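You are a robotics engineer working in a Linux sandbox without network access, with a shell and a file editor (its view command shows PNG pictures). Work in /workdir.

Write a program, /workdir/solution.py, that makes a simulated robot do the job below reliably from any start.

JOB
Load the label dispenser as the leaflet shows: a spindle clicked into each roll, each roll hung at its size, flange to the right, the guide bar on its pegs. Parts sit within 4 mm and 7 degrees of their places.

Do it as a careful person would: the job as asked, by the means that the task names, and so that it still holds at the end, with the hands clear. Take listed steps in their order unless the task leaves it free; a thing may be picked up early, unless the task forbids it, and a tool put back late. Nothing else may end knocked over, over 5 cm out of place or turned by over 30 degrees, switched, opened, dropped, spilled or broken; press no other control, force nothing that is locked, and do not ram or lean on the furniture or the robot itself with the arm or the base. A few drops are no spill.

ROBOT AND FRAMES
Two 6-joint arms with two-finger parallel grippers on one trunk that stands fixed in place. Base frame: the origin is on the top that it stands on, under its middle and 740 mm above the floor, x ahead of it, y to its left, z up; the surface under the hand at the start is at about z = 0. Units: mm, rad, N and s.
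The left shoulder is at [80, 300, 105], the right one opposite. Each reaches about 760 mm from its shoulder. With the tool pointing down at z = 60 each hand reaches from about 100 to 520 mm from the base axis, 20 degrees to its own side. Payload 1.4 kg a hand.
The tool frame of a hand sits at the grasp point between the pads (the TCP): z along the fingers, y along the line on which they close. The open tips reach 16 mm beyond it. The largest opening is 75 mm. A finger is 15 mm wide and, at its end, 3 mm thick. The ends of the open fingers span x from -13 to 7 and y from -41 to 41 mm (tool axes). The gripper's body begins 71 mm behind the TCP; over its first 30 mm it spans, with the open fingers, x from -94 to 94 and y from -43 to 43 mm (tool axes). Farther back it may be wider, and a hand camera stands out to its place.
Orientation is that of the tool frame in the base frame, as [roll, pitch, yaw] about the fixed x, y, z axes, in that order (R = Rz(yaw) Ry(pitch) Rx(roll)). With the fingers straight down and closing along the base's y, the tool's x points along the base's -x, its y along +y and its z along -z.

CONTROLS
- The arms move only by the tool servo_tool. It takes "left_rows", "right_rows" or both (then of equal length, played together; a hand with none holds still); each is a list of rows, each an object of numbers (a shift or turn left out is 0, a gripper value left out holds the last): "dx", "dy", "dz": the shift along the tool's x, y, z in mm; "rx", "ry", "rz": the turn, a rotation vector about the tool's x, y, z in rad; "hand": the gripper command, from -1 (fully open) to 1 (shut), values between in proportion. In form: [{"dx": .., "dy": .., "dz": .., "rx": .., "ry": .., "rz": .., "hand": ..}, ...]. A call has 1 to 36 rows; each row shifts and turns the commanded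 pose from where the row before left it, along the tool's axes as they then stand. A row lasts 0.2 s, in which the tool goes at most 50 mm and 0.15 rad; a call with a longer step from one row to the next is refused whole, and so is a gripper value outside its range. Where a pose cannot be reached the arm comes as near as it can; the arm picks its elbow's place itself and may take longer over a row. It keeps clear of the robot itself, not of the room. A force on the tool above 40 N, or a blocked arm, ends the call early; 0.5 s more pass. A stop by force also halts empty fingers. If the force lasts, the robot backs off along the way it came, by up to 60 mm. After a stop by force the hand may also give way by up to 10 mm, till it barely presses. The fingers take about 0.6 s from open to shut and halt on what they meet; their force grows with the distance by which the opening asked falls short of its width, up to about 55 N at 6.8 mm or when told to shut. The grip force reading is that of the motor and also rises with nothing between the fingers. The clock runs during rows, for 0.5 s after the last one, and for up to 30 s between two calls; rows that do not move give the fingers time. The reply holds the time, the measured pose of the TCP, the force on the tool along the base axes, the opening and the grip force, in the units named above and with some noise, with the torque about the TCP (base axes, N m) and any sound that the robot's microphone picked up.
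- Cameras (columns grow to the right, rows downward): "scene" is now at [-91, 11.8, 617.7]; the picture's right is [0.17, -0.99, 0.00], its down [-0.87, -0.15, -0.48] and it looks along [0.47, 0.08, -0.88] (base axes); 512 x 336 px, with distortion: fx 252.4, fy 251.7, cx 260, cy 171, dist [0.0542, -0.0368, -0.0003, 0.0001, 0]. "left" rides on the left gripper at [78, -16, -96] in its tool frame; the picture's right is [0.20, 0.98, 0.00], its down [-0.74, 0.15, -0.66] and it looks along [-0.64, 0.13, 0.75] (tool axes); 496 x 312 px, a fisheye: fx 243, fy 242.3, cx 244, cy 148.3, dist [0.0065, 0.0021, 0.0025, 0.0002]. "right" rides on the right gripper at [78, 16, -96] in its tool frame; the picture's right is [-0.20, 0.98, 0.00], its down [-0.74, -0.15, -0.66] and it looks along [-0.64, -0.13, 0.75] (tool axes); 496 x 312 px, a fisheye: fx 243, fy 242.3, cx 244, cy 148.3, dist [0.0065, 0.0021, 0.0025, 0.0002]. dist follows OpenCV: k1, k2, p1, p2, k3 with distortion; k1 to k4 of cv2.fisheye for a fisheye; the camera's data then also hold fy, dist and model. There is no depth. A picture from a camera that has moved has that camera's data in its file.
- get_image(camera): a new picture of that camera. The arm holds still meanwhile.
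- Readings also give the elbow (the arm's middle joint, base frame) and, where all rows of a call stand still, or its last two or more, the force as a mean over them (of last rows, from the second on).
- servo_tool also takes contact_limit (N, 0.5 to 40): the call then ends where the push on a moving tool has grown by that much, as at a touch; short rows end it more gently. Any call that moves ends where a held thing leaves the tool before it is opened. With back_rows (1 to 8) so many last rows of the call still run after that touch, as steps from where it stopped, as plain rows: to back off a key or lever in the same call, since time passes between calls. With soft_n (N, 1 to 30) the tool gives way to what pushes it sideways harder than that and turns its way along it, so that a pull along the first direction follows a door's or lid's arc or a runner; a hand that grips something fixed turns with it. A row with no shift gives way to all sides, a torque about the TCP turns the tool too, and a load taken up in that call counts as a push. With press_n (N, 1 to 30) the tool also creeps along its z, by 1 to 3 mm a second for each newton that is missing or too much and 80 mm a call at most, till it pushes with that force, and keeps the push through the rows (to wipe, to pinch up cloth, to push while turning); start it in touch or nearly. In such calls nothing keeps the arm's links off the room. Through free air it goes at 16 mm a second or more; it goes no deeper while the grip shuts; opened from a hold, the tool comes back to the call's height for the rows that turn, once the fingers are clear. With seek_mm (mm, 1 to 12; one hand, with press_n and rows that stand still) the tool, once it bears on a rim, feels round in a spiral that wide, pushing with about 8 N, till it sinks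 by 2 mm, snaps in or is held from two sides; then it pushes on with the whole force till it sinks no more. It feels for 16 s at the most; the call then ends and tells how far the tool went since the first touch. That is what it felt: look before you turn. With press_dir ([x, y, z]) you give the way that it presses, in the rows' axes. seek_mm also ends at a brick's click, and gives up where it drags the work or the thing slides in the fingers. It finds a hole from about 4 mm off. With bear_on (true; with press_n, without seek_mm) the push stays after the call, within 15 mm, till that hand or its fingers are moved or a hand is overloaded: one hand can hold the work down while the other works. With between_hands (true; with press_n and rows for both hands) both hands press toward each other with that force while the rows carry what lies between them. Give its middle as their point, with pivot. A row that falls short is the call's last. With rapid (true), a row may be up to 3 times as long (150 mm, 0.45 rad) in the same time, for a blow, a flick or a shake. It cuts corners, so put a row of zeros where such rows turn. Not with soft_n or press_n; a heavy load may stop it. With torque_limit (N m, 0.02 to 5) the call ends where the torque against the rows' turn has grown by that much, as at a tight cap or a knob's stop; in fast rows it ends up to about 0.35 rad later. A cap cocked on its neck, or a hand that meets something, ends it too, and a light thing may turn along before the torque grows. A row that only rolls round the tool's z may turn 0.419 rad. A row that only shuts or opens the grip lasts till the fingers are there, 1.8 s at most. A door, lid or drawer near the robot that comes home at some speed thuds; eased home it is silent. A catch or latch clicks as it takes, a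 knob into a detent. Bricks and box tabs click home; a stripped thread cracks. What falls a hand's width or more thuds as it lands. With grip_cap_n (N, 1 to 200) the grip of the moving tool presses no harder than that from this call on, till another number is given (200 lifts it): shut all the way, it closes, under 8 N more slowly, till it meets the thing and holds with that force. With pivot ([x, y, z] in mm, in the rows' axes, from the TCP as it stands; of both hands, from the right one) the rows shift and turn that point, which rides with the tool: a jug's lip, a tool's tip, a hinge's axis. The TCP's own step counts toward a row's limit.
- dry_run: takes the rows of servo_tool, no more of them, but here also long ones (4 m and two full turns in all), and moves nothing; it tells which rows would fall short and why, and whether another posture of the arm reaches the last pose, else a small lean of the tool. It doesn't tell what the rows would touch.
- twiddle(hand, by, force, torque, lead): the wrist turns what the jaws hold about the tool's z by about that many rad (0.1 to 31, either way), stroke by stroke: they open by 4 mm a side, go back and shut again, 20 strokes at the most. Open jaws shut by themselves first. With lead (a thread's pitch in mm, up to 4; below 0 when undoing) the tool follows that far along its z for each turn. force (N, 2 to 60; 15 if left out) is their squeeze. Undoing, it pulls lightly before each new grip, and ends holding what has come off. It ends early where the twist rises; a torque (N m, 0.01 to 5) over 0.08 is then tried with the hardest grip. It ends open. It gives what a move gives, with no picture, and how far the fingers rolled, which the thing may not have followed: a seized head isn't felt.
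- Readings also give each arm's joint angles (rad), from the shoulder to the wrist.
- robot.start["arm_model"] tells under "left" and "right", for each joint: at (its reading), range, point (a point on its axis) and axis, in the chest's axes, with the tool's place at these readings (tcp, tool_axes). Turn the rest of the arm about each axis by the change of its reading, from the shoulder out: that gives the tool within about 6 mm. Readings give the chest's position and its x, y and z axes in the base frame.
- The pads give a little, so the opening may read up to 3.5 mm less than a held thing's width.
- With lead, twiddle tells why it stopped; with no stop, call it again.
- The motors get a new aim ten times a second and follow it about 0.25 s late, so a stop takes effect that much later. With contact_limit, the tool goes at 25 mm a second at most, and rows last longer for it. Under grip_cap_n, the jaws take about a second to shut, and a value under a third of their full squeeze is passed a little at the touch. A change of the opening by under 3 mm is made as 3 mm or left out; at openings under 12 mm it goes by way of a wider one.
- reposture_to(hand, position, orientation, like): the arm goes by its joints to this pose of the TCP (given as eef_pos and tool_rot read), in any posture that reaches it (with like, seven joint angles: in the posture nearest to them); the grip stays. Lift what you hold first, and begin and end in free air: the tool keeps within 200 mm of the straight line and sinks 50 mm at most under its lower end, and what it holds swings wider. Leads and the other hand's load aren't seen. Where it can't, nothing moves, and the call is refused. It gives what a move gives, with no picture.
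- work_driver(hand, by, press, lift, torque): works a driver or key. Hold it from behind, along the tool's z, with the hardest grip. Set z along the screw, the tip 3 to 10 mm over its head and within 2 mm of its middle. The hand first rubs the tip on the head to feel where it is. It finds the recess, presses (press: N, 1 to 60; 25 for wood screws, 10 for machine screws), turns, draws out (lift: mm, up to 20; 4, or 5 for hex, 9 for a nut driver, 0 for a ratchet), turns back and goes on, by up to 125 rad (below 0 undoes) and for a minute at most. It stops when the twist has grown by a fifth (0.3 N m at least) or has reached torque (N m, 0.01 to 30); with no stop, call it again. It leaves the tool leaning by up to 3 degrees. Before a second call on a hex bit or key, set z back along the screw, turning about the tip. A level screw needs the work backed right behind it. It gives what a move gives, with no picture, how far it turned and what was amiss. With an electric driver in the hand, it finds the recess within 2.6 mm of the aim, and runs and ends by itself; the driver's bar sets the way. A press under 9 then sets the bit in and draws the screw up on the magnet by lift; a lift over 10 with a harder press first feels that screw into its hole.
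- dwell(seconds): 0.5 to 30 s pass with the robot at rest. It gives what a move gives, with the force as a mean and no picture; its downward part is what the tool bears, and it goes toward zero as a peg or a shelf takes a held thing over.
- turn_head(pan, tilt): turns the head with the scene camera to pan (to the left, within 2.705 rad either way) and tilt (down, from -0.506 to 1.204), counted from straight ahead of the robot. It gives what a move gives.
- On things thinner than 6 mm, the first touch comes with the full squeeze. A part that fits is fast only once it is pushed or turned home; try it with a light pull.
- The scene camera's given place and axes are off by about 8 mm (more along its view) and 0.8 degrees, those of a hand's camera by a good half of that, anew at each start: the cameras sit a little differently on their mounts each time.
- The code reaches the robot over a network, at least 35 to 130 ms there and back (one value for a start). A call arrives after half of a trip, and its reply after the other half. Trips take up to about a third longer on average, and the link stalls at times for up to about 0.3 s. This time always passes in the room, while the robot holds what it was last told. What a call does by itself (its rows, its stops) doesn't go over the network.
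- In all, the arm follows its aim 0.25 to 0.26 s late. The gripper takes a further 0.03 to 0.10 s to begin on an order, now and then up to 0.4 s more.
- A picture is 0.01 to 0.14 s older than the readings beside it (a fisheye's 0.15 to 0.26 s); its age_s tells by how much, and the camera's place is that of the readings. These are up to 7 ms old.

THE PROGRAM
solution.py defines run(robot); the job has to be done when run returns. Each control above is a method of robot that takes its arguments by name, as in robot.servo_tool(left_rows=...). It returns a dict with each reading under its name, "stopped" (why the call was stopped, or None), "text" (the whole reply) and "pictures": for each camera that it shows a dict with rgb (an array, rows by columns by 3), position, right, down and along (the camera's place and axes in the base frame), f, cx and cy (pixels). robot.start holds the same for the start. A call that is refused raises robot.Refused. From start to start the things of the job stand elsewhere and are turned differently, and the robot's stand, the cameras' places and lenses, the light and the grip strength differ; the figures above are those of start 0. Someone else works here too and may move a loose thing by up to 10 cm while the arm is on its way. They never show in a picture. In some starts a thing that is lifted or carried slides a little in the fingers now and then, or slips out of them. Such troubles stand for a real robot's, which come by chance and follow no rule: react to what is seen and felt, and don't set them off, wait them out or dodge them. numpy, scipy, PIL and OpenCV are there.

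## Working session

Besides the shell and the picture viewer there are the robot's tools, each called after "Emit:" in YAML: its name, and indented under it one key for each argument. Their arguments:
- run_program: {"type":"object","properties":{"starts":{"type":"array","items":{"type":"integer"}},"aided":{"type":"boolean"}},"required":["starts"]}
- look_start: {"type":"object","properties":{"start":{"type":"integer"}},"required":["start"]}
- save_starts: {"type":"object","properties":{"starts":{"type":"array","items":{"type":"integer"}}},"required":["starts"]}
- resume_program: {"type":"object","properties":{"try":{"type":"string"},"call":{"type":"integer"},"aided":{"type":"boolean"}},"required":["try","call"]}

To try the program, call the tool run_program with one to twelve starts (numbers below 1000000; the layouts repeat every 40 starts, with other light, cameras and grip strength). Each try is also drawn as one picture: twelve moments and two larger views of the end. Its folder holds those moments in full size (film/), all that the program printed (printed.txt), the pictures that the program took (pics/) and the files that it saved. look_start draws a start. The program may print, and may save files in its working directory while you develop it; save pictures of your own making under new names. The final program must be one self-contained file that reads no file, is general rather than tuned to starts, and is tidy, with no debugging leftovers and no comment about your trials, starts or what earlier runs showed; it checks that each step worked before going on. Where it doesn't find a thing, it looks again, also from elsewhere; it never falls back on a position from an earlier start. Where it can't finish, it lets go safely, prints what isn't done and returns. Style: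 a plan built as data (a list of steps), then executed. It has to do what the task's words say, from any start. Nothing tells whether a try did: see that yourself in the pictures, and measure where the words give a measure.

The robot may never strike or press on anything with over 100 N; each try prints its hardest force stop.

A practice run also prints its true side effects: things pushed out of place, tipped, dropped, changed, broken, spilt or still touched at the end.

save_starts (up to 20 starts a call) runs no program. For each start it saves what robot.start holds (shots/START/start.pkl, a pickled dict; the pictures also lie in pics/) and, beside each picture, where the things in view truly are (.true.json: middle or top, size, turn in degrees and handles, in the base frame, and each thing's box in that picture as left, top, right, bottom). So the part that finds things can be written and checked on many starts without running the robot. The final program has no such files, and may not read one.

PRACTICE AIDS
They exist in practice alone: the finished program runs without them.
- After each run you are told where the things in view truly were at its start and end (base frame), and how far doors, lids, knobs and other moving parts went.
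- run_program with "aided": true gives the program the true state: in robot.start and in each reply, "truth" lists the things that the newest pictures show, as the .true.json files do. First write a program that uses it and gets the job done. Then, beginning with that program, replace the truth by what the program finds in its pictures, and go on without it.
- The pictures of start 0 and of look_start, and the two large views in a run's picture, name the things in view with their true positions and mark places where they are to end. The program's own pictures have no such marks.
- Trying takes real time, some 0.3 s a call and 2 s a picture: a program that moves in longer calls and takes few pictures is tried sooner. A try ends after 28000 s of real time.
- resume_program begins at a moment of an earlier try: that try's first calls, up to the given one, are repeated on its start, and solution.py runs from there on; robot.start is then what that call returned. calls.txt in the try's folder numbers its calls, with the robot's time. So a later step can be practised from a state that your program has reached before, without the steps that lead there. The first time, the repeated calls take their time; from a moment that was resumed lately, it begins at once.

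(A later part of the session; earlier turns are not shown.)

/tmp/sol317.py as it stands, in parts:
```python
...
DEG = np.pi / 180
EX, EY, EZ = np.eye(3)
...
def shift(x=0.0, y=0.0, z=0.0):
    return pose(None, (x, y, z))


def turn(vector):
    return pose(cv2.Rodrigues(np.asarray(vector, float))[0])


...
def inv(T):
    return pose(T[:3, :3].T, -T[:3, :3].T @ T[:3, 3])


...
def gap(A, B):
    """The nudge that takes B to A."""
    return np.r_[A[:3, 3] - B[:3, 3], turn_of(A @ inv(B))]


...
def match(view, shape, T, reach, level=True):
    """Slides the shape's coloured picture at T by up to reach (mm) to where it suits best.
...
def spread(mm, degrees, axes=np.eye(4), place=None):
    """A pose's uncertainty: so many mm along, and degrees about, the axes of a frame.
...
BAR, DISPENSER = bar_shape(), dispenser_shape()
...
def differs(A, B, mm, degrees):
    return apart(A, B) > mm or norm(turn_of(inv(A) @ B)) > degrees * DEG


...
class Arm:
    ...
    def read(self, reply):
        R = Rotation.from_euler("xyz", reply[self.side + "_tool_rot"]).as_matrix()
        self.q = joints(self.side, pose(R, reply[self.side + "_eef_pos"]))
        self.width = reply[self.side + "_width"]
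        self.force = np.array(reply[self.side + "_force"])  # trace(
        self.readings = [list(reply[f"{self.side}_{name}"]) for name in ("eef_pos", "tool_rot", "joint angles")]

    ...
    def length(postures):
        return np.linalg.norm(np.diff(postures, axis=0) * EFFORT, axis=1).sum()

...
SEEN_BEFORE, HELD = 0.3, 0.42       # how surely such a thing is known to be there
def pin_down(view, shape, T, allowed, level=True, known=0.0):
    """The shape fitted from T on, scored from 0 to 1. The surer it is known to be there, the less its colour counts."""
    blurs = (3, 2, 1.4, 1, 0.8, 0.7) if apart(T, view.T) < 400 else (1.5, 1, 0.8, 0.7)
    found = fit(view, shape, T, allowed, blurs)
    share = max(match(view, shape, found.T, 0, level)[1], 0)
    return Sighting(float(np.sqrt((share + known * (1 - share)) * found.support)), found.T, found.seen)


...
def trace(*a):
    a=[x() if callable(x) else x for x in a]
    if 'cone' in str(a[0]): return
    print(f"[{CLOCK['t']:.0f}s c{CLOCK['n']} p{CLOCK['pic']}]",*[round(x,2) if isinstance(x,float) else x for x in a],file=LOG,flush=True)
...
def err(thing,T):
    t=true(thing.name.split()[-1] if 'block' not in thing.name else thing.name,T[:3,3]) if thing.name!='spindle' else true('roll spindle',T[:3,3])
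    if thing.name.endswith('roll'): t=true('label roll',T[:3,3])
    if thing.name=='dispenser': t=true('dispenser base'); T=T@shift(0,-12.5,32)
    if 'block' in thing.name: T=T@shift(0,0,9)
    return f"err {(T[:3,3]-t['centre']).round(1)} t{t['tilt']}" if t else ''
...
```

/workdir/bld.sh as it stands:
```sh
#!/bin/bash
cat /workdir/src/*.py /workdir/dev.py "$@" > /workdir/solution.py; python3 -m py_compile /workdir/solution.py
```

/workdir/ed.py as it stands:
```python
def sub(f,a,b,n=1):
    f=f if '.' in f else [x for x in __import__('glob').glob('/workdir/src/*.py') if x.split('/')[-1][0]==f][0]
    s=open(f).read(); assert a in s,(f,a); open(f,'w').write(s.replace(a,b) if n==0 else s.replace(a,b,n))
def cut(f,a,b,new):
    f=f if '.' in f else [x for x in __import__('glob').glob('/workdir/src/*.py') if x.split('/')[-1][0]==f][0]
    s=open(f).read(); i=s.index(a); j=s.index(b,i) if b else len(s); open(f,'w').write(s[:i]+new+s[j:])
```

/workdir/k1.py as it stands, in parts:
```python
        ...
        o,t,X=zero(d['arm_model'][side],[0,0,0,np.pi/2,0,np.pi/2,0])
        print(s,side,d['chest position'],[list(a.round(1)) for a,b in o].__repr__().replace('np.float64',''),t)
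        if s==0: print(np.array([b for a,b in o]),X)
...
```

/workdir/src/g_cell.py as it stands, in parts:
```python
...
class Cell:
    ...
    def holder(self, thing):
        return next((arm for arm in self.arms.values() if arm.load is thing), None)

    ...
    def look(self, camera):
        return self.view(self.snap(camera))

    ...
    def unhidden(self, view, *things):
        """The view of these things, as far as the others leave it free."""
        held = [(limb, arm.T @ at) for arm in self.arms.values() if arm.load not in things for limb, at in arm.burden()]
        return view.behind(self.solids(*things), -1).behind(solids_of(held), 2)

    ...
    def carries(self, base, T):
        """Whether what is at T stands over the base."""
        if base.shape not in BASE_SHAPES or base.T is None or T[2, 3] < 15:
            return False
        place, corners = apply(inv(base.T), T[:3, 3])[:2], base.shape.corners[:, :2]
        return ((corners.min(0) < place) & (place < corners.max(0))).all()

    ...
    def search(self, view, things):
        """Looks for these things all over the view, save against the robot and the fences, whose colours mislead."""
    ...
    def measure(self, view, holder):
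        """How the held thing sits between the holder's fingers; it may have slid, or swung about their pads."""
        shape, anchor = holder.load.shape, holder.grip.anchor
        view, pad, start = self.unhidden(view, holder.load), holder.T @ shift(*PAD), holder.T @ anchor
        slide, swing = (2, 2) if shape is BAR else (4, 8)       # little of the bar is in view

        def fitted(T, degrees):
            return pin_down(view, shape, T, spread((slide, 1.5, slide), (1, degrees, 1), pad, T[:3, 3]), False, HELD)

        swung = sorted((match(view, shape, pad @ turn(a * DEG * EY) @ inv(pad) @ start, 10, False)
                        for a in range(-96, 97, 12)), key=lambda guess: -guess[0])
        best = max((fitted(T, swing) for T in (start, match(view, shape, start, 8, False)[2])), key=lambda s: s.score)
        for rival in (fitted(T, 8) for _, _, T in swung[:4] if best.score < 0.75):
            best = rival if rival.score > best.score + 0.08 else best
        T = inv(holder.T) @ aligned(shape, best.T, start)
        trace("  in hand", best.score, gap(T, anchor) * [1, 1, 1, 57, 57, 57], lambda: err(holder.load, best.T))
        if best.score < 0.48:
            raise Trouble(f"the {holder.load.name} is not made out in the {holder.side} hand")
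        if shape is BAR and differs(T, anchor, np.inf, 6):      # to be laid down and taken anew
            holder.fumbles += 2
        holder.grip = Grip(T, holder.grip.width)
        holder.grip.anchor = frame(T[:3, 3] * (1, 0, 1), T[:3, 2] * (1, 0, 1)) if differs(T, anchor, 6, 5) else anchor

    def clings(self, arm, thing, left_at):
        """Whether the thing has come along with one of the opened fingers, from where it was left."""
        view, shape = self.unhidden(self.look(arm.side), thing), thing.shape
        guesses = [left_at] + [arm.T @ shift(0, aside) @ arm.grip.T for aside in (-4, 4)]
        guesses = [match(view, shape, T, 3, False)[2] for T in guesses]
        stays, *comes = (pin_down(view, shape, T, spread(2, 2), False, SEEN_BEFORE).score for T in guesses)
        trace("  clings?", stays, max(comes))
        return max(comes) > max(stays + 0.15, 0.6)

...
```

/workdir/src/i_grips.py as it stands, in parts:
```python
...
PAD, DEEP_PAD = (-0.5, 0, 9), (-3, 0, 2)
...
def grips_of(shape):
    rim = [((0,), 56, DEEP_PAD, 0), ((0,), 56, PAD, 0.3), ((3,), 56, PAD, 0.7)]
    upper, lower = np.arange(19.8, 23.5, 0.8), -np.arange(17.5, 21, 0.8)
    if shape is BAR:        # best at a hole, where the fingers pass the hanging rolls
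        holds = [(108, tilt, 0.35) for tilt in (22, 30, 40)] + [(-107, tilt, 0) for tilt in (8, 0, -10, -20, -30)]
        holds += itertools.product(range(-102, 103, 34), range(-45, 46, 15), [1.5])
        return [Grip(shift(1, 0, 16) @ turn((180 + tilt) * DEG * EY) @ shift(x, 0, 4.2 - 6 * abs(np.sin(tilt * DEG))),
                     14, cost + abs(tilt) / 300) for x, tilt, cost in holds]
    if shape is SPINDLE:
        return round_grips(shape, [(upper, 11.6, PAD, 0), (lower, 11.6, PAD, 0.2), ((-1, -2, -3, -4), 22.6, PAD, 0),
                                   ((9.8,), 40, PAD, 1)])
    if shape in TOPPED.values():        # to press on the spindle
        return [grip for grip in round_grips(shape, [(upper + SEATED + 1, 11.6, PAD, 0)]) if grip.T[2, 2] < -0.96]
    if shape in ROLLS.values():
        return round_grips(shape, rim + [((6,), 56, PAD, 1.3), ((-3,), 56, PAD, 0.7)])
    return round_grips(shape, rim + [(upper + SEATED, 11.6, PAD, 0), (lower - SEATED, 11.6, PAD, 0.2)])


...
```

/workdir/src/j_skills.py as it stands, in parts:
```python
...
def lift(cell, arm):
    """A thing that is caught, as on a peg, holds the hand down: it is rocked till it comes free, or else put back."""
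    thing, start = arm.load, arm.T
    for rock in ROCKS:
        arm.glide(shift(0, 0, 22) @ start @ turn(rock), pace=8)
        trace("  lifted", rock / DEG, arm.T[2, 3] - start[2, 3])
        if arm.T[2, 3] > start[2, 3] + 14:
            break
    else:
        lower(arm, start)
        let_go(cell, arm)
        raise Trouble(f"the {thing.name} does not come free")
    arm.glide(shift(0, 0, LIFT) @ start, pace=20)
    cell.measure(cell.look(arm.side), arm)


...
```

```bash
cd /workdir; grep "####\|TROUBLE\|lifted\|guide bar\b\|swept\|end " $(ls -d runs/* | tail -1)/trace.txt | grep -v "==" | sed 's/np.float64//g' | cut -c1-130
```

```text
[0s c554 p0] #### SPOIL 3
[0s c554 p0] guide bar take L w14z4t20x111 tilt20 c2.6
[826s c559 p559]   sight guide bar 0.9 [172.9   52.53   4.1 ] 0 err [-2.1  2.5 -1.9] t0
[836s c566 p559]   lifted [0. 0. 0.] 20.15
[840s c569 p569] guide bar put L w14z4t21x109 tilt21 c3.5
[870s c597 p597]   sight guide bar 0.9 [262.15  39.76  20.6 ] 0 err [-1.8  1.8 -8.4] t4
[870s c597 p597] #### MEND [264.0, 38.0, 29.0] 4
[870s c597 p597] guide bar take L w14z4t30x112 tilt30 c1.8
[875s c601 p601]   sight guide bar 0.23 [263.53  40.52  20.67] 0 err [-0.5  2.5 -8.3] t4
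[875s c601 p601] TROUBLE the guide bar is not where it was
[895s c611 p611]   sight guide bar 0.89 [260.1   38.67  20.57] 0 err [-3.9  0.7 -8.4] t4
[895s c611 p611] guide bar take L w14z4t20x111 tilt20 c2.1
[899s c614 p614]   sight guide bar 0.89 [262.3   39.61  20.3 ] 0 err [-1.7  1.6 -8.7] t4
[913s c625 p614]   lifted [0. 0. 0.] 18.93
[916s c628 p628] guide bar put L w14z4t22x111 tilt22 c2.4
[988s c698 p663] TROUBLE the left hand is held back
[1009s c708 p708] guide bar put L w14z4t22x111 tilt23 c3.8
[1087s c773 p744]    swept (0, (-0.03268311185361206)) [ 0.62 -2.28 11.72]
[1090s c774 p744]    swept (1.6, (0.5526114741394953)) [-0.44 -2.2  11.14]
[1095s c775 p744]    swept (-1.6, (0.043139904894871205)) [ 1.77 -0.75  9.75]
[1107s c786 p786]   sight guide bar 0.85 [256.79  45.11  20.5 ] 0 err [-0.2  2.1 -0.5] t0
[1120s c792 p792]   sight guide bar 0.87 [253.24  43.26  23.  ] 0 err [-3.8  0.3  2. ] t0
[1124s c795 p795] TROUBLE the blue roll is not where it was
[1205s c841 p833]   lifted [0. 0. 0.] 17.11
[1306s c911 p911]   sight guide bar 0.92 [253.42  44.87  25.89] 0 err [-3.6  1.9  4.9] t0
[1311s c914 p914]   end 118.5 [ 10.95 -13.84 263.11]
[1322s c918 p918]   end 118.0 [ 25.44  14.39 196.33]
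[1328s c919 p918] #### DONE [] [257.0, 43.0, 21.0] [285.0, 44.0, 32.0]
[1328s c919 p918] #### SPOIL -3
[1328s c919 p918] guide bar take L w14z6t-30x-110 tilt30 c1.9
[1335s c923 p923]   sight guide bar 0.8 [254.32  44.54  20.15] 0 err [-2.7  1.5 -0.8] t0
[1344s c929 p923]   lifted [0. 0. 0.] 19.18
[1346s c932 p932] guide bar put L w14z8t-30x-111 tilt29 c1.6
[1371s c955 p955]   sight guide bar 0.56 [256.38  43.03  20.43] 0 err [-0.6  0.  -0.6] t0
[1371s c955 p955] #### MEND [257.0, 43.0, 21.0] 0
[1384s c961 p961]   sight guide bar 0.93 [253.99  46.21  19.4 ] 0 err [-3.   3.2 -1.6] t0
[1390s c964 p964]   end 117.0 [ 16.65  30.41 219.05]
[1400s c968 p968]   end 118.0 [   6.53 -108.37  226.67]
[1404s c969 p968] #### DONE [] [257.0, 43.0, 21.0] [285.0, 44.0, 32.0]
[1404s c969 p968] #### SPOIL 1.2
[1404s c969 p968] guide bar take L w14z6t-30x-110 tilt30 c2.5
[1410s c973 p973]   sight guide bar 0.8 [254.65  43.68  20.24] 0 err [-2.4  0.7 -0.8] t0
[1419s c979 p973]   lifted [0. 0. 0.] 19.19
[1422s c982 p982] guide bar put L w14z7t-30x-111 tilt29 c1.8
[1466s c1019 p1019]   sight guide bar 0.74 [260.52  43.86  20.7 ] 0 err [ 0.5 -0.1 -9.3] t6
[1466s c1019 p1019] #### MEND [260.0, 44.0, 30.0] 6
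[1466s c1019 p1019] guide bar take L w14z6t-30x-110 tilt30 c2.5
[1469s c1022 p1022]   sight guide bar 0.81 [258.43  38.39  33.66] 0 err [-1.6 -5.6  3.7] t6
[1472s c1025 p1025]   sight guide bar 0.82 [257.07  38.    34.14] 1 err [-2.9 -6.   4.1] t6
[1482s c1032 p1025] TROUBLE the guide bar is not between the fingers
[1500s c1042 p1042]   sight guide bar 0.91 [257.41  36.12  20.68] 0 err [-2.6 -7.9 -9.3] t6
[1512s c1047 p1047]   sight guide bar 0.67 [257.57  37.55  23.41] 1 err [-2.4 -6.5 -6.6] t6
[1524s c1055 p1047]   lifted [0. 0. 0.] 20.43
[1526s c1058 p1058] TROUBLE the guide bar is not made out in the right hand
[1537s c1065 p1065] guide bar put R w14z6t-40x-111 tilt40 c3.5
[1544s c1068 p1068] guide bar pass>L w14z3t10x110 c2.7
[1568s c1084 p1083] guide bar put L w14z2t11x108 tilt11 c4.7
[1597s c1108 p1091]    swept (0, (0.08273957315451426)) [-0.95  1.18  6.94]
[1600s c1109 p1091]    swept (1.6, (0.597288078867528)) [-1.1   0.59  7.35]
[1604s c1110 p1091]    swept (-1.6, (0.01381777944857724)) [-0.01  1.81  6.78]
[1614s c1119 p1119]   sight guide bar 0.9 [255.67  45.74  18.35] 0 err [-1.3  2.7 -2.7] t0
[1628s c1125 p1125]   sight guide bar 0.93 [253.87  45.61  19.51] 0 err [-3.1  2.6 -1.5] t0
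[1633s c1128 p1128]   end 117.5 [ 17.35  32.09 219.74]
[1643s c1132 p1132]   end 117.5 [   6.15 -111.11  224.73]
[1648s c1133 p1132] #### DONE [] [257.0, 43.0, 21.0] [285.0, 44.0, 32.0]
[1648s c1133 p1132] #### SPOIL -1.2
[1648s c1133 p1132] guide bar take L w14z6t-30x-110 tilt30 c2.6
[1654s c1137 p1137]   sight guide bar 0.81 [254.57  43.95  19.32] 1 err [-2.4  1.  -1.7] t0
[1666s c1146 p1137]   lifted [0. 0. 0.] 20.22
[1669s c1149 p1149] guide bar put L w14z7t-30x-111 tilt29 c1.7
[1694s c1173 p1173]   sight guide bar 0.61 [254.25  43.59  20.34] 0 err [ 0.3 -0.4 -9.7] t5
[1694s c1173 p1173] #### MEND [254.0, 44.0, 30.0] 5
[1708s c1179 p1179]   sight guide bar 0.92 [250.74  43.43  20.94] 0 err [-3.3 -0.6 -9.1] t5
[1714s c1180 p1179] guide bar take L w14z6t-30x-110 tilt30 c2.2
[1721s c1184 p1184]   sight guide bar 0.82 [251.03  39.28  30.79] 1 err [-3.  -4.7  0.8] t5
[1725s c1187 p1187]   sight guide bar 0.89 [250.91  39.61  32.37] 1 err [-3.1 -4.4  2.4] t5
[1734s c1194 p1187]   lifted [0. 0. 0.] 16.4
[1758s c1211 p1211]   sight guide bar 0.89 [326.48 419.45   5.99] 0 err [ 4.5 -0.6 -0. ] t0
[1758s c1211 p1211] guide bar take L w14z4t-8x108 tilt8 c2.5
[1763s c1215 p1215]   sight guide bar 0.89 [326.88 419.06   6.02] 0 err [ 4.9 -0.9  0. ] t0
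[1774s c1224 p1215]   lifted [0. 0. 0.] 15.77
[1777s c1227 p1227] guide bar put L w14z3t-7x108 tilt7 c4.1
[1810s c1253 p1239]    swept (0, (-0.1604007296000307)) [ 1.   -1.48  2.82]
[1813s c1254 p1239]    swept (1.6, (0.579042574076122)) [ 1.71 -1.69  7.93]
[1817s c1255 p1239]    swept (-1.6, (-0.6475055853552487)) [-0.85 -1.86 11.06]
[1829s c1266 p1266]   sight guide bar 0.88 [255.18  43.98  19.59] 0 err [-1.8 -0.  -1.4] t0
[1844s c1272 p1272]   sight guide bar 0.88 [253.94  43.37  20.98] 0 err [-3.1 -0.6 -0. ] t0
[1853s c1275 p1275]   end 118.0 [ 15.42  33.67 217.4 ]
[1863s c1279 p1279]   end 116.5 [   7.06 -108.84  224.02]
[1868s c1280 p1279] #### DONE [] [257.0, 44.0, 21.0] [285.0, 44.0, 32.0]
```

```bash
cd /workdir; sed -n '/c628 p628/,/c914 p914/p' runs/065_start100/trace.txt | sed 's/np.float64//g' | grep -v "  lower\|follow" | cut -c1-150
```

```text
[916s c628 p628]   in hand 0.85 [-1.79 -2.07  4.53  0.14 -2.33 -1.47] err [ 0.6 -0.4 15.5] t12
[916s c628 p628] == put the guide bar on its pegs
[916s c628 p628] guide bar put L w14z4t22x111 tilt22 c2.4
[918s c631 p631]   in hand 0.78 [-0.67 -3.28  3.17  0.66 -1.56 -1.63] err [-1.4 -2.2 21.1] t12
[918s c631 p631]   sight dispenser 0.82 [297.48  44.58  -0.42] 0 err [-1.   2.5 -0.4] t0
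[926s c639 p631]       glide [[-2.3, -1.3, -4.4], [-2.6, -1.6, -0.4], [-2.5, -1.4, -0.6], [-2.2, -1.2, -0.5], [-1.8, -1.2, -0.4], [-1.8, -0.8, 0.2], [
[927s c641 p641]   in hand 0.83 [-0.76 -3.11  3.6  -0.07 -1.39 -2.03] err [-3.7  0.5  6. ] t5
[927s c641 p641]   sight dispenser 0.76 [295.57  43.73  -0.91] 0 err [-2.9  1.8 -0.9] t0
[936s c649 p641]       glide [[-3.3, -0.6, -0.3], [-3.0, -0.6, -0.4], [-2.9, -0.6, -0.4], [-2.5, -0.7, -0.1], [-2.4, -0.7, 0.1], [-2.3, -0.6, 0.1], [-
[937s c651 p651]   in hand 0.84 [-1.15 -3.62  3.5   0.03 -2.06 -2.27] err [-3.8  0.2  5.9] t5
[937s c651 p651]   sight dispenser 0.75 [295.02  43.82  -0.97] 0 err [-3.5  1.9 -1. ] t0
[947s c661 p651]       glide [[-4.6, -1.1, 1.3], [-3.5, -0.6, -0.0], [-3.4, -0.5, -1.0], [-3.2, -0.6, -1.2], [-3.2, -0.5, -1.4], [-3.1, -0.5, -1.0], [
[948s c663 p663]   in hand 0.87 [-1.65 -4.13  3.98 -0.   -2.15 -2.67] err [-3.5  0.7  7. ] t5
[948s c663 p663]   sight dispenser 0.77 [295.15  43.6   -0.96] 0 err [-3.3  1.6 -1. ] t0
[963s c677 p663]       glide [[-3.8, -0.3, -1.7], [-3.5, -0.3, 0.2], [-3.4, -0.3, 0.3], [-3.2, 0.1, -2.4], [-3.3, -0.0, -2.3], [-3.8, 0.2, -2.1], [-3.
[977s c691 p663]       glide [[-5.6, -1.0, 1.1], [-4.5, -0.1, -0.9], [-4.4, -0.1, -0.6], [-4.1, -0.2, -0.3], [-4.1, -0.2, -0.3], [-4.1, -0.1, -0.2], [
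[982s c694 p663]    peck [0. 0. 0.] 7.79
[988s c698 p663]       glide [[-6.8, 1.9, -0.4], [-5.5, 0.8, -1.9], [-5.4, 1.1, -2.2], [-5.1, -0.2, -0.7]]
[988s c698 p663] TROUBLE the left hand is held back
[1000s c705 p705] == put the guide bar on its pegs
[1009s c708 p708]   sight dispenser 0.74 [295.25  42.23  -0.  ] 1 err [-2.4 -1.9 -0.1] t0
[1009s c708 p708]   sight blue roll 0.29 [300.63 -23.09  50.02] 89 err [  2.6 -71.1  -2. ] t90
[1009s c708 p708] == put the guide bar on its pegs
[1009s c708 p708] guide bar put L w14z4t22x111 tilt23 c3.8
[1024s c712 p712]   in hand 0.84 [-0.88 -1.99  3.81 -0.45 -1.66 -1.46] err [-1.4 -1.7 21.3] t11
[1024s c712 p712]   sight dispenser 0.8 [295.46  45.93  -0.72] 0 err [-2.1  1.3 -0.7] t0
[1033s c721 p712]       glide [[-2.3, 3.1, -4.4], [-2.1, 2.1, -1.4], [-1.6, 1.9, -1.1], [-0.5, 1.6, -0.8], [-1.4, 2.1, -1.9], [-1.1, 2.2, -2.3], [-2.0
[1034s c723 p723]   in hand 0.84 [-1.79 -1.17  4.19 -0.79 -2.15 -1.3 ] err [-1.3  2.  11.9] t8
[1034s c723 p723]   sight dispenser 0.78 [296.33  48.07  -1.27] 1 err [-1.2  3.4 -1.3] t0
[1043s c731 p723]       glide [[-3.4, 2.7, -1.2], [-0.9, 2.4, -0.5], [-1.3, 2.3, -1.0], [-1.2, 2.2, -0.6], [-0.9, 2.1, -0.8], [-1.0, 2.1, -1.3], [-1.2
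[1044s c733 p733]   in hand 0.84 [-1.07 -0.74  3.99 -0.93 -1.7  -1.05] err [-1.1  1.6 11.7] t7
[1044s c733 p733]   sight dispenser 0.78 [296.94  48.08  -1.58] 0 err [-0.6  3.3 -1.6] t0
[1053s c742 p733]       glide [[1.1, 3.3, -1.6], [0.5, 3.0, -1.8], [-0.3, 2.9, -2.4], [-0.3, 2.7, -1.9], [-0.2, 2.7, -1.8], [-0.1, 2.7, -1.7], [-0.1, 
[1054s c744 p744]   in hand 0.85 [-1.44 -1.13  4.19 -0.89 -2.17 -1.3 ] err [-0.2  2.1 11.6] t7
[1054s c744 p744]   sight dispenser 0.78 [297.14  48.46  -1.6 ] 1 err [-0.4  3.7 -1.6] t0
[1067s c756 p744]       glide [[-2.4, 2.7, -3.4], [0.7, 3.2, -0.8], [0.0, 2.2, -1.6], [-0.4, 2.3, -1.8], [-0.4, 2.3, -1.9], [-0.3, 2.3, -2.1], [-0.5, 
[1077s c766 p744]       glide [[-1.4, 2.5, -0.3], [-1.4, 2.4, -0.6], [-0.6, 2.0, -0.4], [-1.0, 2.3, -1.4], [-0.8, 2.1, -1.3], [-0.4, 1.9, -1.0], [-0.3
[1084s c772 p744]    peck [0. 0. 0.] 1.54
[1087s c773 p744]    swept (0, (-0.03268311185361206)) [ 0.62 -2.28 11.72]
[1090s c774 p744]    swept (1.6, (0.5526114741394953)) [-0.44 -2.2  11.14]
[1095s c775 p744]    swept (-1.6, (0.043139904894871205)) [ 1.77 -0.75  9.75]
[1103s c783 p783]   clings? 0.91 0.73
[1107s c786 p786]   sight guide bar 0.85 [256.79  45.11  20.5 ] 0 err [-0.2  2.1 -0.5] t0
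[1107s c786 p786] == check the work, with the hands clear
[1120s c792 p792]   sight dispenser 0.7 [293.32  45.77   0.48] 0 err [-4.1  1.4  0.5] t0
[1120s c792 p792]   sight blue roll 0.33 [293.1  -26.46  48.65] 91 err [ -3.9 -74.5  -3.4] t90
[1120s c792 p792]   sight guide bar 0.87 [253.24  43.26  23.  ] 0 err [-3.8  0.3  2. ] t0
[1120s c792 p792]   sight white roll 0.71 [291.12 119.38  52.09] 92 err [-3.9  1.4  0.1] t90
[1120s c792 p792]   sight black roll 0.76 [293.84  49.38  50.14] 91 err [-3.2  1.4 -1.9] t90
[1120s c792 p792]   sight blue roll 0.33 [293.1  -26.46  48.65] 91 err [ -3.9 -74.5  -3.4] t90
[1124s c795 p795]   sight blue roll 0.0 [290.56 -19.12  64.46] 90 err [ -6.4 -67.1  12.5] t90
[1124s c795 p795] TROUBLE the blue roll is not where it was
[1133s c801 p801] == hang roll XL at its size
[1174s c825 p825]   sight blue roll 0.67 [453.28   4.27  27.72] 89 err [-1.7  5.3 -0.3] t90
[1185s c829 p829]   sight blue roll 0.78 [452.46  -2.57  27.46] 90 err [-2.5 -1.6 -0.5] t90
[1185s c829 p829] == hang roll XL at its size
[1185s c829 p829] blue roll take L w12z-23t-120 tilt31 c1.6
[1196s c833 p833]   sight blue roll 0.84 [452.82  -3.27  28.33] 91 err [-2.2 -2.3  0.3] t90
[1203s c840 p833]   shut left 10.7
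[1205s c841 p833]   lifted [0. 0. 0.] 17.11
[1208s c844 p844]   in hand 0.83 [-2.19  1.28 -0.59 -0.36  1.67 -0.61] err [-0.7 -1.5  1.6] t93
[1208s c844 p844] == hang roll XL at its size
[1208s c844 p844] blue roll pass>R w56z3t90 c2.9
[1220s c849 p849]   in hand 0.84 [-2.26  0.96 -0.73 -0.12  2.06 -0.2 ] err [-4.2  0.3 -2.5] t155
[1221s c851 p851]   pass 0.8 [ 0.47  0.9   1.07  0.34 -0.69  0.34] [ 0.49  0.76  1.16 -0.24 -0.96  0.28]
[1234s c862 p851]       glide [[-0.3, -1.2, -3.3], [-1.3, 0.0, -5.2], [-0.8, -0.3, -4.6], [1.1, -0.2, 1.9], [-0.6, -1.1, -2.1], [-0.6, -0.1, -4.2]]
[1236s c863 p851]   shut right 55.1
[1241s c867 p867]   in hand 0.74 [ 3.4   0.19  0.45 -0.    1.25 -0.37] err [-1.5  0.7 -0.5] t155
[1247s c868 p867] == hang roll XL at its size
[1247s c868 p867] blue roll put R w56z-1t89 tilt1 c0.9
[1253s c871 p871]   in hand 0.79 [3.56 0.23 0.09 0.   0.9  0.18] err [-3.6  0.1 -0.4] t91
[1253s c871 p871]   sight dispenser 0.72 [293.94  44.1    0.58] 0 err [-3.6 -0.3  0.6] t0
[1257s c876 p876]   in hand 0.8 [3.49 0.26 0.12 0.   0.86 0.02] err [-3.  -0.7  0.2] t91
[1257s c876 p876]   sight dispenser 0.7 [295.52  43.72   0.44] 0 err [-2.  -0.6  0.4] t0
[1264s c881 p876]    peck [ 0.03 -1.    0.  ] 3.34
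[1276s c891 p876]       glide [[-0.6, 0.3, -0.6], [-1.0, -1.5, 0.2], [0.6, 1.1, 0.4], [0.2, -1.6, -1.5], [-1.2, -1.5, -1.1], [0.9, 1.5, -0.3], [0.6, 1
[1278s c892 p876]    peck [ 0.08 -3.    0.01] -0.01
[1282s c895 p876]    peck [-0.05  1.7  -0.  ] 0.85
[1286s c898 p876]    peck [ 0. -0.  0.] 0.54
[1290s c902 p902]   clings? 0.7 0.33
[1293s c905 p905]   sight dispenser 0.69 [295.71  43.47   0.95] 0 err [-1.8 -0.9  0.9] t0
[1293s c905 p905]   sight blue roll 0.69 [296.63 -25.57  52.29] 90 err [-2.4 -0.6  0.3] t90
[1293s c905 p905] == check the work, with the hands clear
[1306s c911 p911]   sight dispenser 0.6 [293.09  45.95   1.  ] 0 err [-4.3  1.7  1. ] t0
[1306s c911 p911]   sight guide bar 0.92 [253.42  44.87  25.89] 0 err [-3.6  1.9  4.9] t0
[1306s c911 p911]   sight white roll 0.71 [290.42 120.46  52.27] 92 err [-4.6  2.5  0.3] t90
[1306s c911 p911]   sight black roll 0.66 [293.46  50.55  50.45] 90 err [-3.5  2.5 -1.6] t90
[1306s c911 p911]   sight blue roll 0.78 [294.82 -22.86  51.89] 91 err [-4.2  2.1 -0.1] t90
[1311s c914 p914]   sight dispenser 0.68 [292.26  46.19   0.98] 0 err [-5.1  1.7  1. ] t0
```

```bash
cd /workdir; python3 - <<'E'
import glob,re,numpy as np
rows=[]
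for f in sorted(glob.glob('runs/0[3-6]*/trace.txt')):
    L=open(f).read().split('\n')
    for i,l in enumerate(L):
        if 'guide bar put' in l:
            zs=[]
            for m in L[i+1:]:
                if 'peck' in m or '==' in m or 'TROUBLE' in m: break
                g=re.search(r'p(\d+)\]\s+in hand.*err \[\s*(\S+)\s+(\S+)\s+(\S+?)\s*\] t(\d+)',m)
                if g: zs.append((float(g[4]),int(g[5]),int(g[1])))
            if zs: rows.append((f[5:-10],l.split('put')[1].split()[1],zs))
z=np.array([r[2][-1][0] for r in rows]); print(len(z),np.percentile(np.abs(z),[50,80,90,95,98]))
for r in rows:
    if max(abs(x[0]) for x in r[2])>4: print(r)
E
```

```text
108 [1.4   3.22  5.36  6.665 8.044]
('039_start41', 'w14z3t-1x108', [(5.2, 5, 554), (5.5, 3, 562)])
('045_start228', 'w14z2t0x108', [(5.9, 6, 555), (6.6, 3, 560)])
('045_start54', 'w14z4t1x108', [(3.1, 3, 562), (4.2, 3, 568)])
('046_start228', 'w14z3t9x108', [(-7.8, 4, 681), (-8.1, 4, 687)])
('047_start204', 'w14z5t30x112', [(8.1, 5, 540), (6.3, 4, 546)])
('048_start63', 'w14z3t-0x108', [(-3.4, 0, 581), (-4.7, 2, 586), (-3.4, 2, 590)])
('049_start87', 'w14z10t-29x-108', [(-6.8, 1, 538), (-5.8, 1, 542)])
('049_start87', 'w14z7t-30x-109', [(-7.7, 0, 671)])
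('049_start87', 'w14z13t-29x-108', [(-4.4, 0, 673), (-4.9, 1, 679)])
('052_start89', 'w14z4t20x111', [(8.8, 8, 490), (10.0, 6, 497)])
('058_start317', 'w14z2t-1x104', [(-6.9, 8, 1044), (-3.7, 7, 1049), (-3.1, 8, 1054)])
('058_start317', 'w14z8t-28x-111', [(-4.5, 2, 1073), (-3.8, 3, 1078)])
('060_start319', 'w14z3t10x110', [(-5.4, 0, 577), (-4.3, 2, 581)])
('061_start319', 'w14z3t9x109', [(-5.6, 1, 637), (-5.3, 2, 642)])
('062_start317', 'w14z4t-30x-111', [(1.6, 3, 1051), (6.7, 1, 1057)])
('065_start100', 'w14z4t22x111', [(21.1, 12, 631), (6.0, 5, 641), (5.9, 5, 651), (7.0, 5, 663)])
('065_start100', 'w14z4t22x111', [(21.3, 11, 712), (11.9, 8, 723), (11.7, 7, 733), (11.6, 7, 744)])
('065_start100', 'w14z2t11x108', [(-6.6, 0, 1087), (-6.6, 3, 1091)])
```

```bash
cd /workdir; sed -n '155,218p' src/b_vision.py; grep -n "def spread" -A14 src/*.py; grep -n "def gap" -A4 src/a_geom.py; grep -n "def nudge" -A4 src/a_geom.py; cat src/h_calib.py
```

```text
    v, u = np.unravel_index(np.argmax(score - 0.03 * whole * np.hypot(steps, steps[:, None]) / n), score.shape)
    ray = view.T[:3, :3] @ view.rays_of(view.pixels(T[:3, 3]) + (u - n, v - n))
    length = (T[2, 3] - eye[2]) / ray[2] if level and ray[2] < -0.2 else distance
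    share = score[v, u] / max(covered(free, inside)[v, u], 0.4 * whole)
    return float(score[v, u]), float(share), pose(T[:3, :3], eye + ray * length)


def edge_peaks(view, uv, normal, reach):
    """Offsets along the normals, and strengths from 0 to 1, of the colour steps near these pixels."""
    steps = np.arange(-reach - 1.5, reach + 1.6, 0.5)
    spots = uv[:, None] + steps[:, None] * normal[:, None]
    along = normal[:, None, ::-1] * (1, -1)
    colours = sum(sample(view.rgb, spots + k * along) for k in (-1, 0, 1)) / 3
    change, hue = colours[:, 4:] - colours[:, :-4], unit(colours[:, 2:-2] + 8)
    g = np.sqrt(9 * (change ** 2).sum(2) - 8 * (change * hue).sum(2) ** 2)   # a shadow leaves the hue as it is
    left, mid, right = g[:, :-2], g[:, 1:-1], g[:, 2:]
    peak = (mid > left) & (mid >= right)
    offsets = steps[3:-3] + 0.25 * (left - right) / np.minimum(left + right - 2 * mid, -1e-6) * peak
    contrast = mid / (colours.mean(axis=(1, 2))[:, None] + 25)
    return offsets, np.clip((contrast - 0.07) / 0.3, 0, 1) * peak * np.sqrt(mid / (g.max(1, keepdims=True) + 1e-6))


EDGE_DOUBT = 0.25       # by how many mm a thing may look larger or smaller than it is
Fit = namedtuple("Fit", "T support seen information")


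def fit(view, shape, T, spread, blurs=(3, 2, 1.4, 1, 0.8, 0.7)):
    """Lays the shape's edges on the picture's, from T on. spread (6 x 6) says how far the pose may be from T."""
    prior, start, swell = block_diag(np.linalg.inv(spread), EDGE_DOUBT ** -2), T, 0.0
    for blur in blurs:
        edges = shape.outline(apply(inv(T), view.T[:3, 3]))
        shown = view.shows(apply(T, edges[:, :3]))
        if shown.sum() < 12:
            return Fit(start, 0.0, 0.0, np.zeros((6, 6)))
        points, ways = edges[shown, :3] * (1 + swell * shape.stretch), edges[shown, 3:]
        uv = view.pixels(apply(T, points))
        normal = unit((view.pixels(apply(T, points + 0.5 * ways)) - uv)[:, ::-1] * (1, -1))
        offsets, strength = edge_peaks(view, uv, normal, np.ceil(2.5 * blur))
        J = np.stack([((view.pixels(apply(nudge(T, d[:6]), points * (1 + d[6] * shape.stretch))) - uv) * normal).sum(1)
                      / d.max() for d in np.diag([0.1] * 3 + [0.001] * 3 + [0.05])], 1)
        step = np.zeros(7)
        for _ in range(6):
            weights = strength * np.exp(-0.5 * ((offsets - (J @ step)[:, None]) / blur) ** 2)
            total = weights.sum(1)
            trust = total / (total + 0.15)
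            weighted = J.T * trust / (2 * blur) ** 2
            aim = (weights * offsets).sum(1) / (total + 1e-9)
            step = np.linalg.solve(weighted @ J + prior, weighted @ aim - prior @ np.r_[gap(T, start), swell])
        T, swell = nudge(T, step[:6]), swell + step[6]
    H = weighted @ J
    information = H[:6, :6] - np.outer(H[6, :6], H[6, :6]) / (H + prior)[6, 6]
    return Fit(T, float(trust.mean()), float(shown.mean()), information)


def spread(mm, degrees, axes=np.eye(4), place=None):
    """A pose's uncertainty: so many mm along, and degrees about, the axes of a frame.

    With the pose's place given, those axes run through the frame's origin, else through the pose's own."""
    effect = np.kron(np.eye(2), axes[:3, :3])
    if place is not None:
        effect[:3, 3:] = np.cross(axes[:3, :3].T, place - axes[:3, 3]).T
    return effect @ np.diag(np.r_[np.ones(3) * mm, np.ones(3) * degrees * DEG] ** 2) @ effect.T


src/b_vision.py:209:def spread(mm, degrees, axes=np.eye(4), place=None):
src/b_vision.py-210-    """A pose's uncertainty: so many mm along, and degrees about, the axes of a frame.
src/b_vision.py-211-
src/b_vision.py-212-    With the pose's place given, those axes run through the frame's origin, else through the pose's own."""
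src/b_vision.py-213-    effect = np.kron(np.eye(2), axes[:3, :3])
src/b_vision.py-214-    if place is not None:
src/b_vision.py-215-        effect[:3, 3:] = np.cross(axes[:3, :3].T, place - axes[:3, 3]).T
src/b_vision.py-216-    return effect @ np.diag(np.r_[np.ones(3) * mm, np.ones(3) * degrees * DEG] ** 2) @ effect.T
src/b_vision.py-217-
src/b_vision.py-218-
75:def gap(A, B):
76-    """The nudge that takes B to A."""
77-    return np.r_[A[:3, 3] - B[:3, 3], turn_of(A @ inv(B))]
78-
79-
70:def nudge(T, d):
71-    """T shifted by d[:3] and turned by d[3:] about its own origin, both along the outer axes."""
72-    return pose(turn(d[3:])[:3, :3] @ T[:3, :3], T[:3, 3] + d[:3])
73-
74-
# ---------------------------------------------------------------- learning how arms and cameras err

CALIBRATION_VIEWS = 7
ARM_ERRORS = np.r_[[2 * DEG] * 6, [4] * 3, [0.5 * DEG] * 3, [2.5] * 3, [0.7 * DEG] * 2]     # joints, camera, base
HEAD_ERRORS, PLACE_ERRORS = np.r_[6, 6, 10, [0.8 * DEG] * 3], np.array([50, 50, 0.2])


def catch(view, T, reach):
    """The dispenser's fit where it may be up to reach (mm) and some degrees from T."""
    starts = [nudge(T, np.r_[0, 0, 0, 0, 0, yaw * DEG]) for yaw in ((0, -3, 3, -6, 6, -9, 9) if reach > 20 else (0,))]
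    return max((fit(view, DISPENSER, match(view, DISPENSER, start, reach, False)[2], spread(12, 5),
                    (5, 4, 3, 2, 1.4, 1, 0.8, 0.7)) for start in starts), key=lambda f: f.support)


class Calibration:
    """Errors of joints, bases and camera mounts under which all pictures agree on where the dispenser stood."""

    def __init__(self, cell):
        self.cell, self.records, self.places, self.x = cell, [], [], np.zeros(2 * len(ARM_ERRORS) + 6)
        self.nominal = [(arm, arm.mount, arm.first) for arm in cell.arms.values()]

    def new_place(self):
        T = self.cell["dispenser"].T
        self.places.append(resting(DISPENSER, T[:, 3], frame(T[:3, 3], EZ, T[:3, 1])[:3, :3]))
        self.x = np.r_[self.x, 0, 0, 0]

    def adopt(self, x):
        """Puts these errors into effect, and gives the dispenser's places."""
        *parts, head, shifts = np.split(x, np.cumsum([len(ARM_ERRORS)] * 2 + [6]))
        for (arm, mount, first), part in zip(self.nominal, parts):
            arm.offsets, camera, base = np.split(part * ARM_ERRORS, (6, 12))
            arm.mount, arm.footing = nudge(mount, camera), turn((*base[3:], 0))
            arm.footing[:3, 3] = links(arm.side, first)[4][:3, 3] - arm.frames(first)[4][:3, 3] + base[:3]
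        self.cell.head_error = nudge(np.eye(4), head * HEAD_ERRORS)
        return [nudge(T, np.r_[dx, dy, 0, 0, 0, yaw])
                for T, (dx, dy, yaw) in zip(self.places, shifts.reshape(-1, 3) * PLACE_ERRORS)]

    def misses(self, x):
        places = self.adopt(x)
        misses = [weight @ gap(self.cell.eye(shot) @ seen, places[k]) for shot, k, seen, weight in self.records]
        return np.concatenate([x] + [miss / (1 + miss @ miss / 60) ** 0.25 for miss in misses])

    def solve(self):
        result = least_squares(self.misses, self.x, max_nfev=15)
        self.x = result.x
        self.cell["dispenser"].T = self.adopt(self.x)[-1]
        return result.cost

    def add(self, shot, reach):
        """Takes the picture in if it shows the dispenser, in keeping with the others."""
        view = self.cell.view(shot)
        found = catch(view, self.cell["dispenser"].T, reach)
        trace(shot.camera, found.support, found.seen, gap(found.T, self.cell["dispenser"].T) * [1, 1, 1, 57, 57, 57])
        if found.support < 0.52 or found.seen < 0.45:
            return False
        doubt = np.linalg.inv(found.information) + spread(0.3, 0.1)
        before = self.misses(self.x) @ self.misses(self.x) / 2
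        self.records.append((shot, len(self.places) - 1, inv(view.T) @ found.T,
                             np.linalg.cholesky(np.linalg.inv(doubt)).T))
        if self.solve() < before + 40:
            return True
        self.records.pop()
        self.solve()
        return False

    def tour(self, arm):
        """Has the hand look at the dispenser from postures far apart; tells whether enough pictures were good."""
        cell, good, used = self.cell, 0, []
        room = cell.room(extra=CLUTTER)
        postures, worth = cell.viewpoints(arm, apply(cell["dispenser"].T, (0, -10, 30)), 255)
        merit = worth.copy()
        while good < CALIBRATION_VIEWS and len(used) < good + 5 and merit.max() > 0:
            k, margin = int(np.argmax(merit)), 45 if good < 2 else 25
            merit[k] = 0
            if arm.clearance(postures[k], room, OPEN, (), margin + 1, margin) > margin:
                way = route(arm, postures[k], room, margin) or route(arm, postures[k], room, 0.65 * margin)
                if way:
                    arm.move(way)
                    good += self.add(cell.snap(arm.side), 60 if good < 4 else 18)
                used.append(postures[k])
                distances = np.linalg.norm((postures[:, None] - used) * (1, 1, 1, 1, 1, 0.6), axis=2).min(1)
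                merit = (merit > 0) * distances * worth
        cell.go(arm, HOME, 25)
        return good >= CALIBRATION_VIEWS

    def overlook(self):
        """Finds the dispenser from the head; tells whether it has been moved."""
        cell, dispenser = self.cell, self.cell["dispenser"]
        shot, old = cell.snap("scene"), dispenser.T
        cell.search(cell.view(shot), [dispenser])
        if dispenser.T is None:
            dispenser.T = old
            raise Trouble("the dispenser is not to be seen")
        moved = not self.places or differs(old, dispenser.T, 6, 2)
        if moved:
            self.new_place()
        self.add(shot, 10)
        return moved


def calibrate(cell):
    calibration = Calibration(cell)
    calibration.overlook()
    for arm in cell.arms.values():
        for _ in range(4):
            kept = list(calibration.records)
            complete = calibration.tour(arm)
            toured = calibration.records[len(kept):]
            if not calibration.overlook() and complete:
                break
            calibration.records = [record for record in calibration.records if all(record is not r for r in toured)]
            calibration.solve()
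        else:
            raise Trouble(f"the {arm.side} camera does not make out the dispenser")
    trace(lambda: calibration.x[:34].reshape(2, -1) * ARM_ERRORS * np.where(ARM_ERRORS < 1, 57, 1))
    trace(lambda: np.linalg.norm(calibration.misses(calibration.x)[len(calibration.x):].reshape(-1, 6), axis=1))
```

```bash
cd /workdir; cat > /tmp/e.py <<'E'
from ed import *
sub('g','''        if shape is BAR and differs(T, anchor, np.inf, 6):      # to be laid down and taken anew
            holder.fumbles += 2
''','''        if shape is BAR:
            T = self.sloped(holder, T)
            holder.fumbles += 2 * differs(T, anchor, np.inf, 8)     # to be laid down and taken anew
''')
sub('g','''    def clings(self, arm, thing, left_at):''','''    def sloped(self, holder, T):
        """The held bar's pose T in the tool's frame, swung about the pads as the head sees it in its whole length."""
        view, pad = self.unhidden(self.look("scene"), holder.load), shift(*PAD)

        def swung(angle):
            return pad @ turn(angle * EY) @ inv(pad) @ T

        guesses = {a: match(view, BAR, holder.T @ swung(a * DEG), 4, False) for a in range(-24, 25, 3)}
        start = guesses[max(guesses, key=lambda a: guesses[a][0] * (1 - abs(a) / 200))][2]
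        seen = pin_down(view, BAR, start, spread(3, (0.3, 3, 0.3), holder.T @ pad, start[:3, 3]), False, HELD)
        angle = gap(inv(holder.T) @ seen.T, T)[4]
        trace("  slope", seen.score, seen.seen, angle / DEG, lambda: err(holder.load, holder.T @ swung(angle)))
        return swung(angle) if seen.score > 0.55 and seen.seen > 0.5 else T

    def clings(self, arm, thing, left_at):''')
sub('j','''        if arm.T[2, 3] > start[2, 3] + 14:
''','''        if arm.T[2, 3] > start[2, 3] + 13 or not cell.carries(cell["dispenser"], thing.T):
''')
sub('j','''"""A thing that is caught, as on a peg, holds the hand down: it is rocked till it comes free, or else put back."""''','''"""A thing caught on the dispenser holds the hand down: it is rocked till it comes free, or else put back."""''')
E
PYTHONPATH=/workdir python3 /tmp/e.py; ./bld.sh e.py
```

```text
(no output)
```

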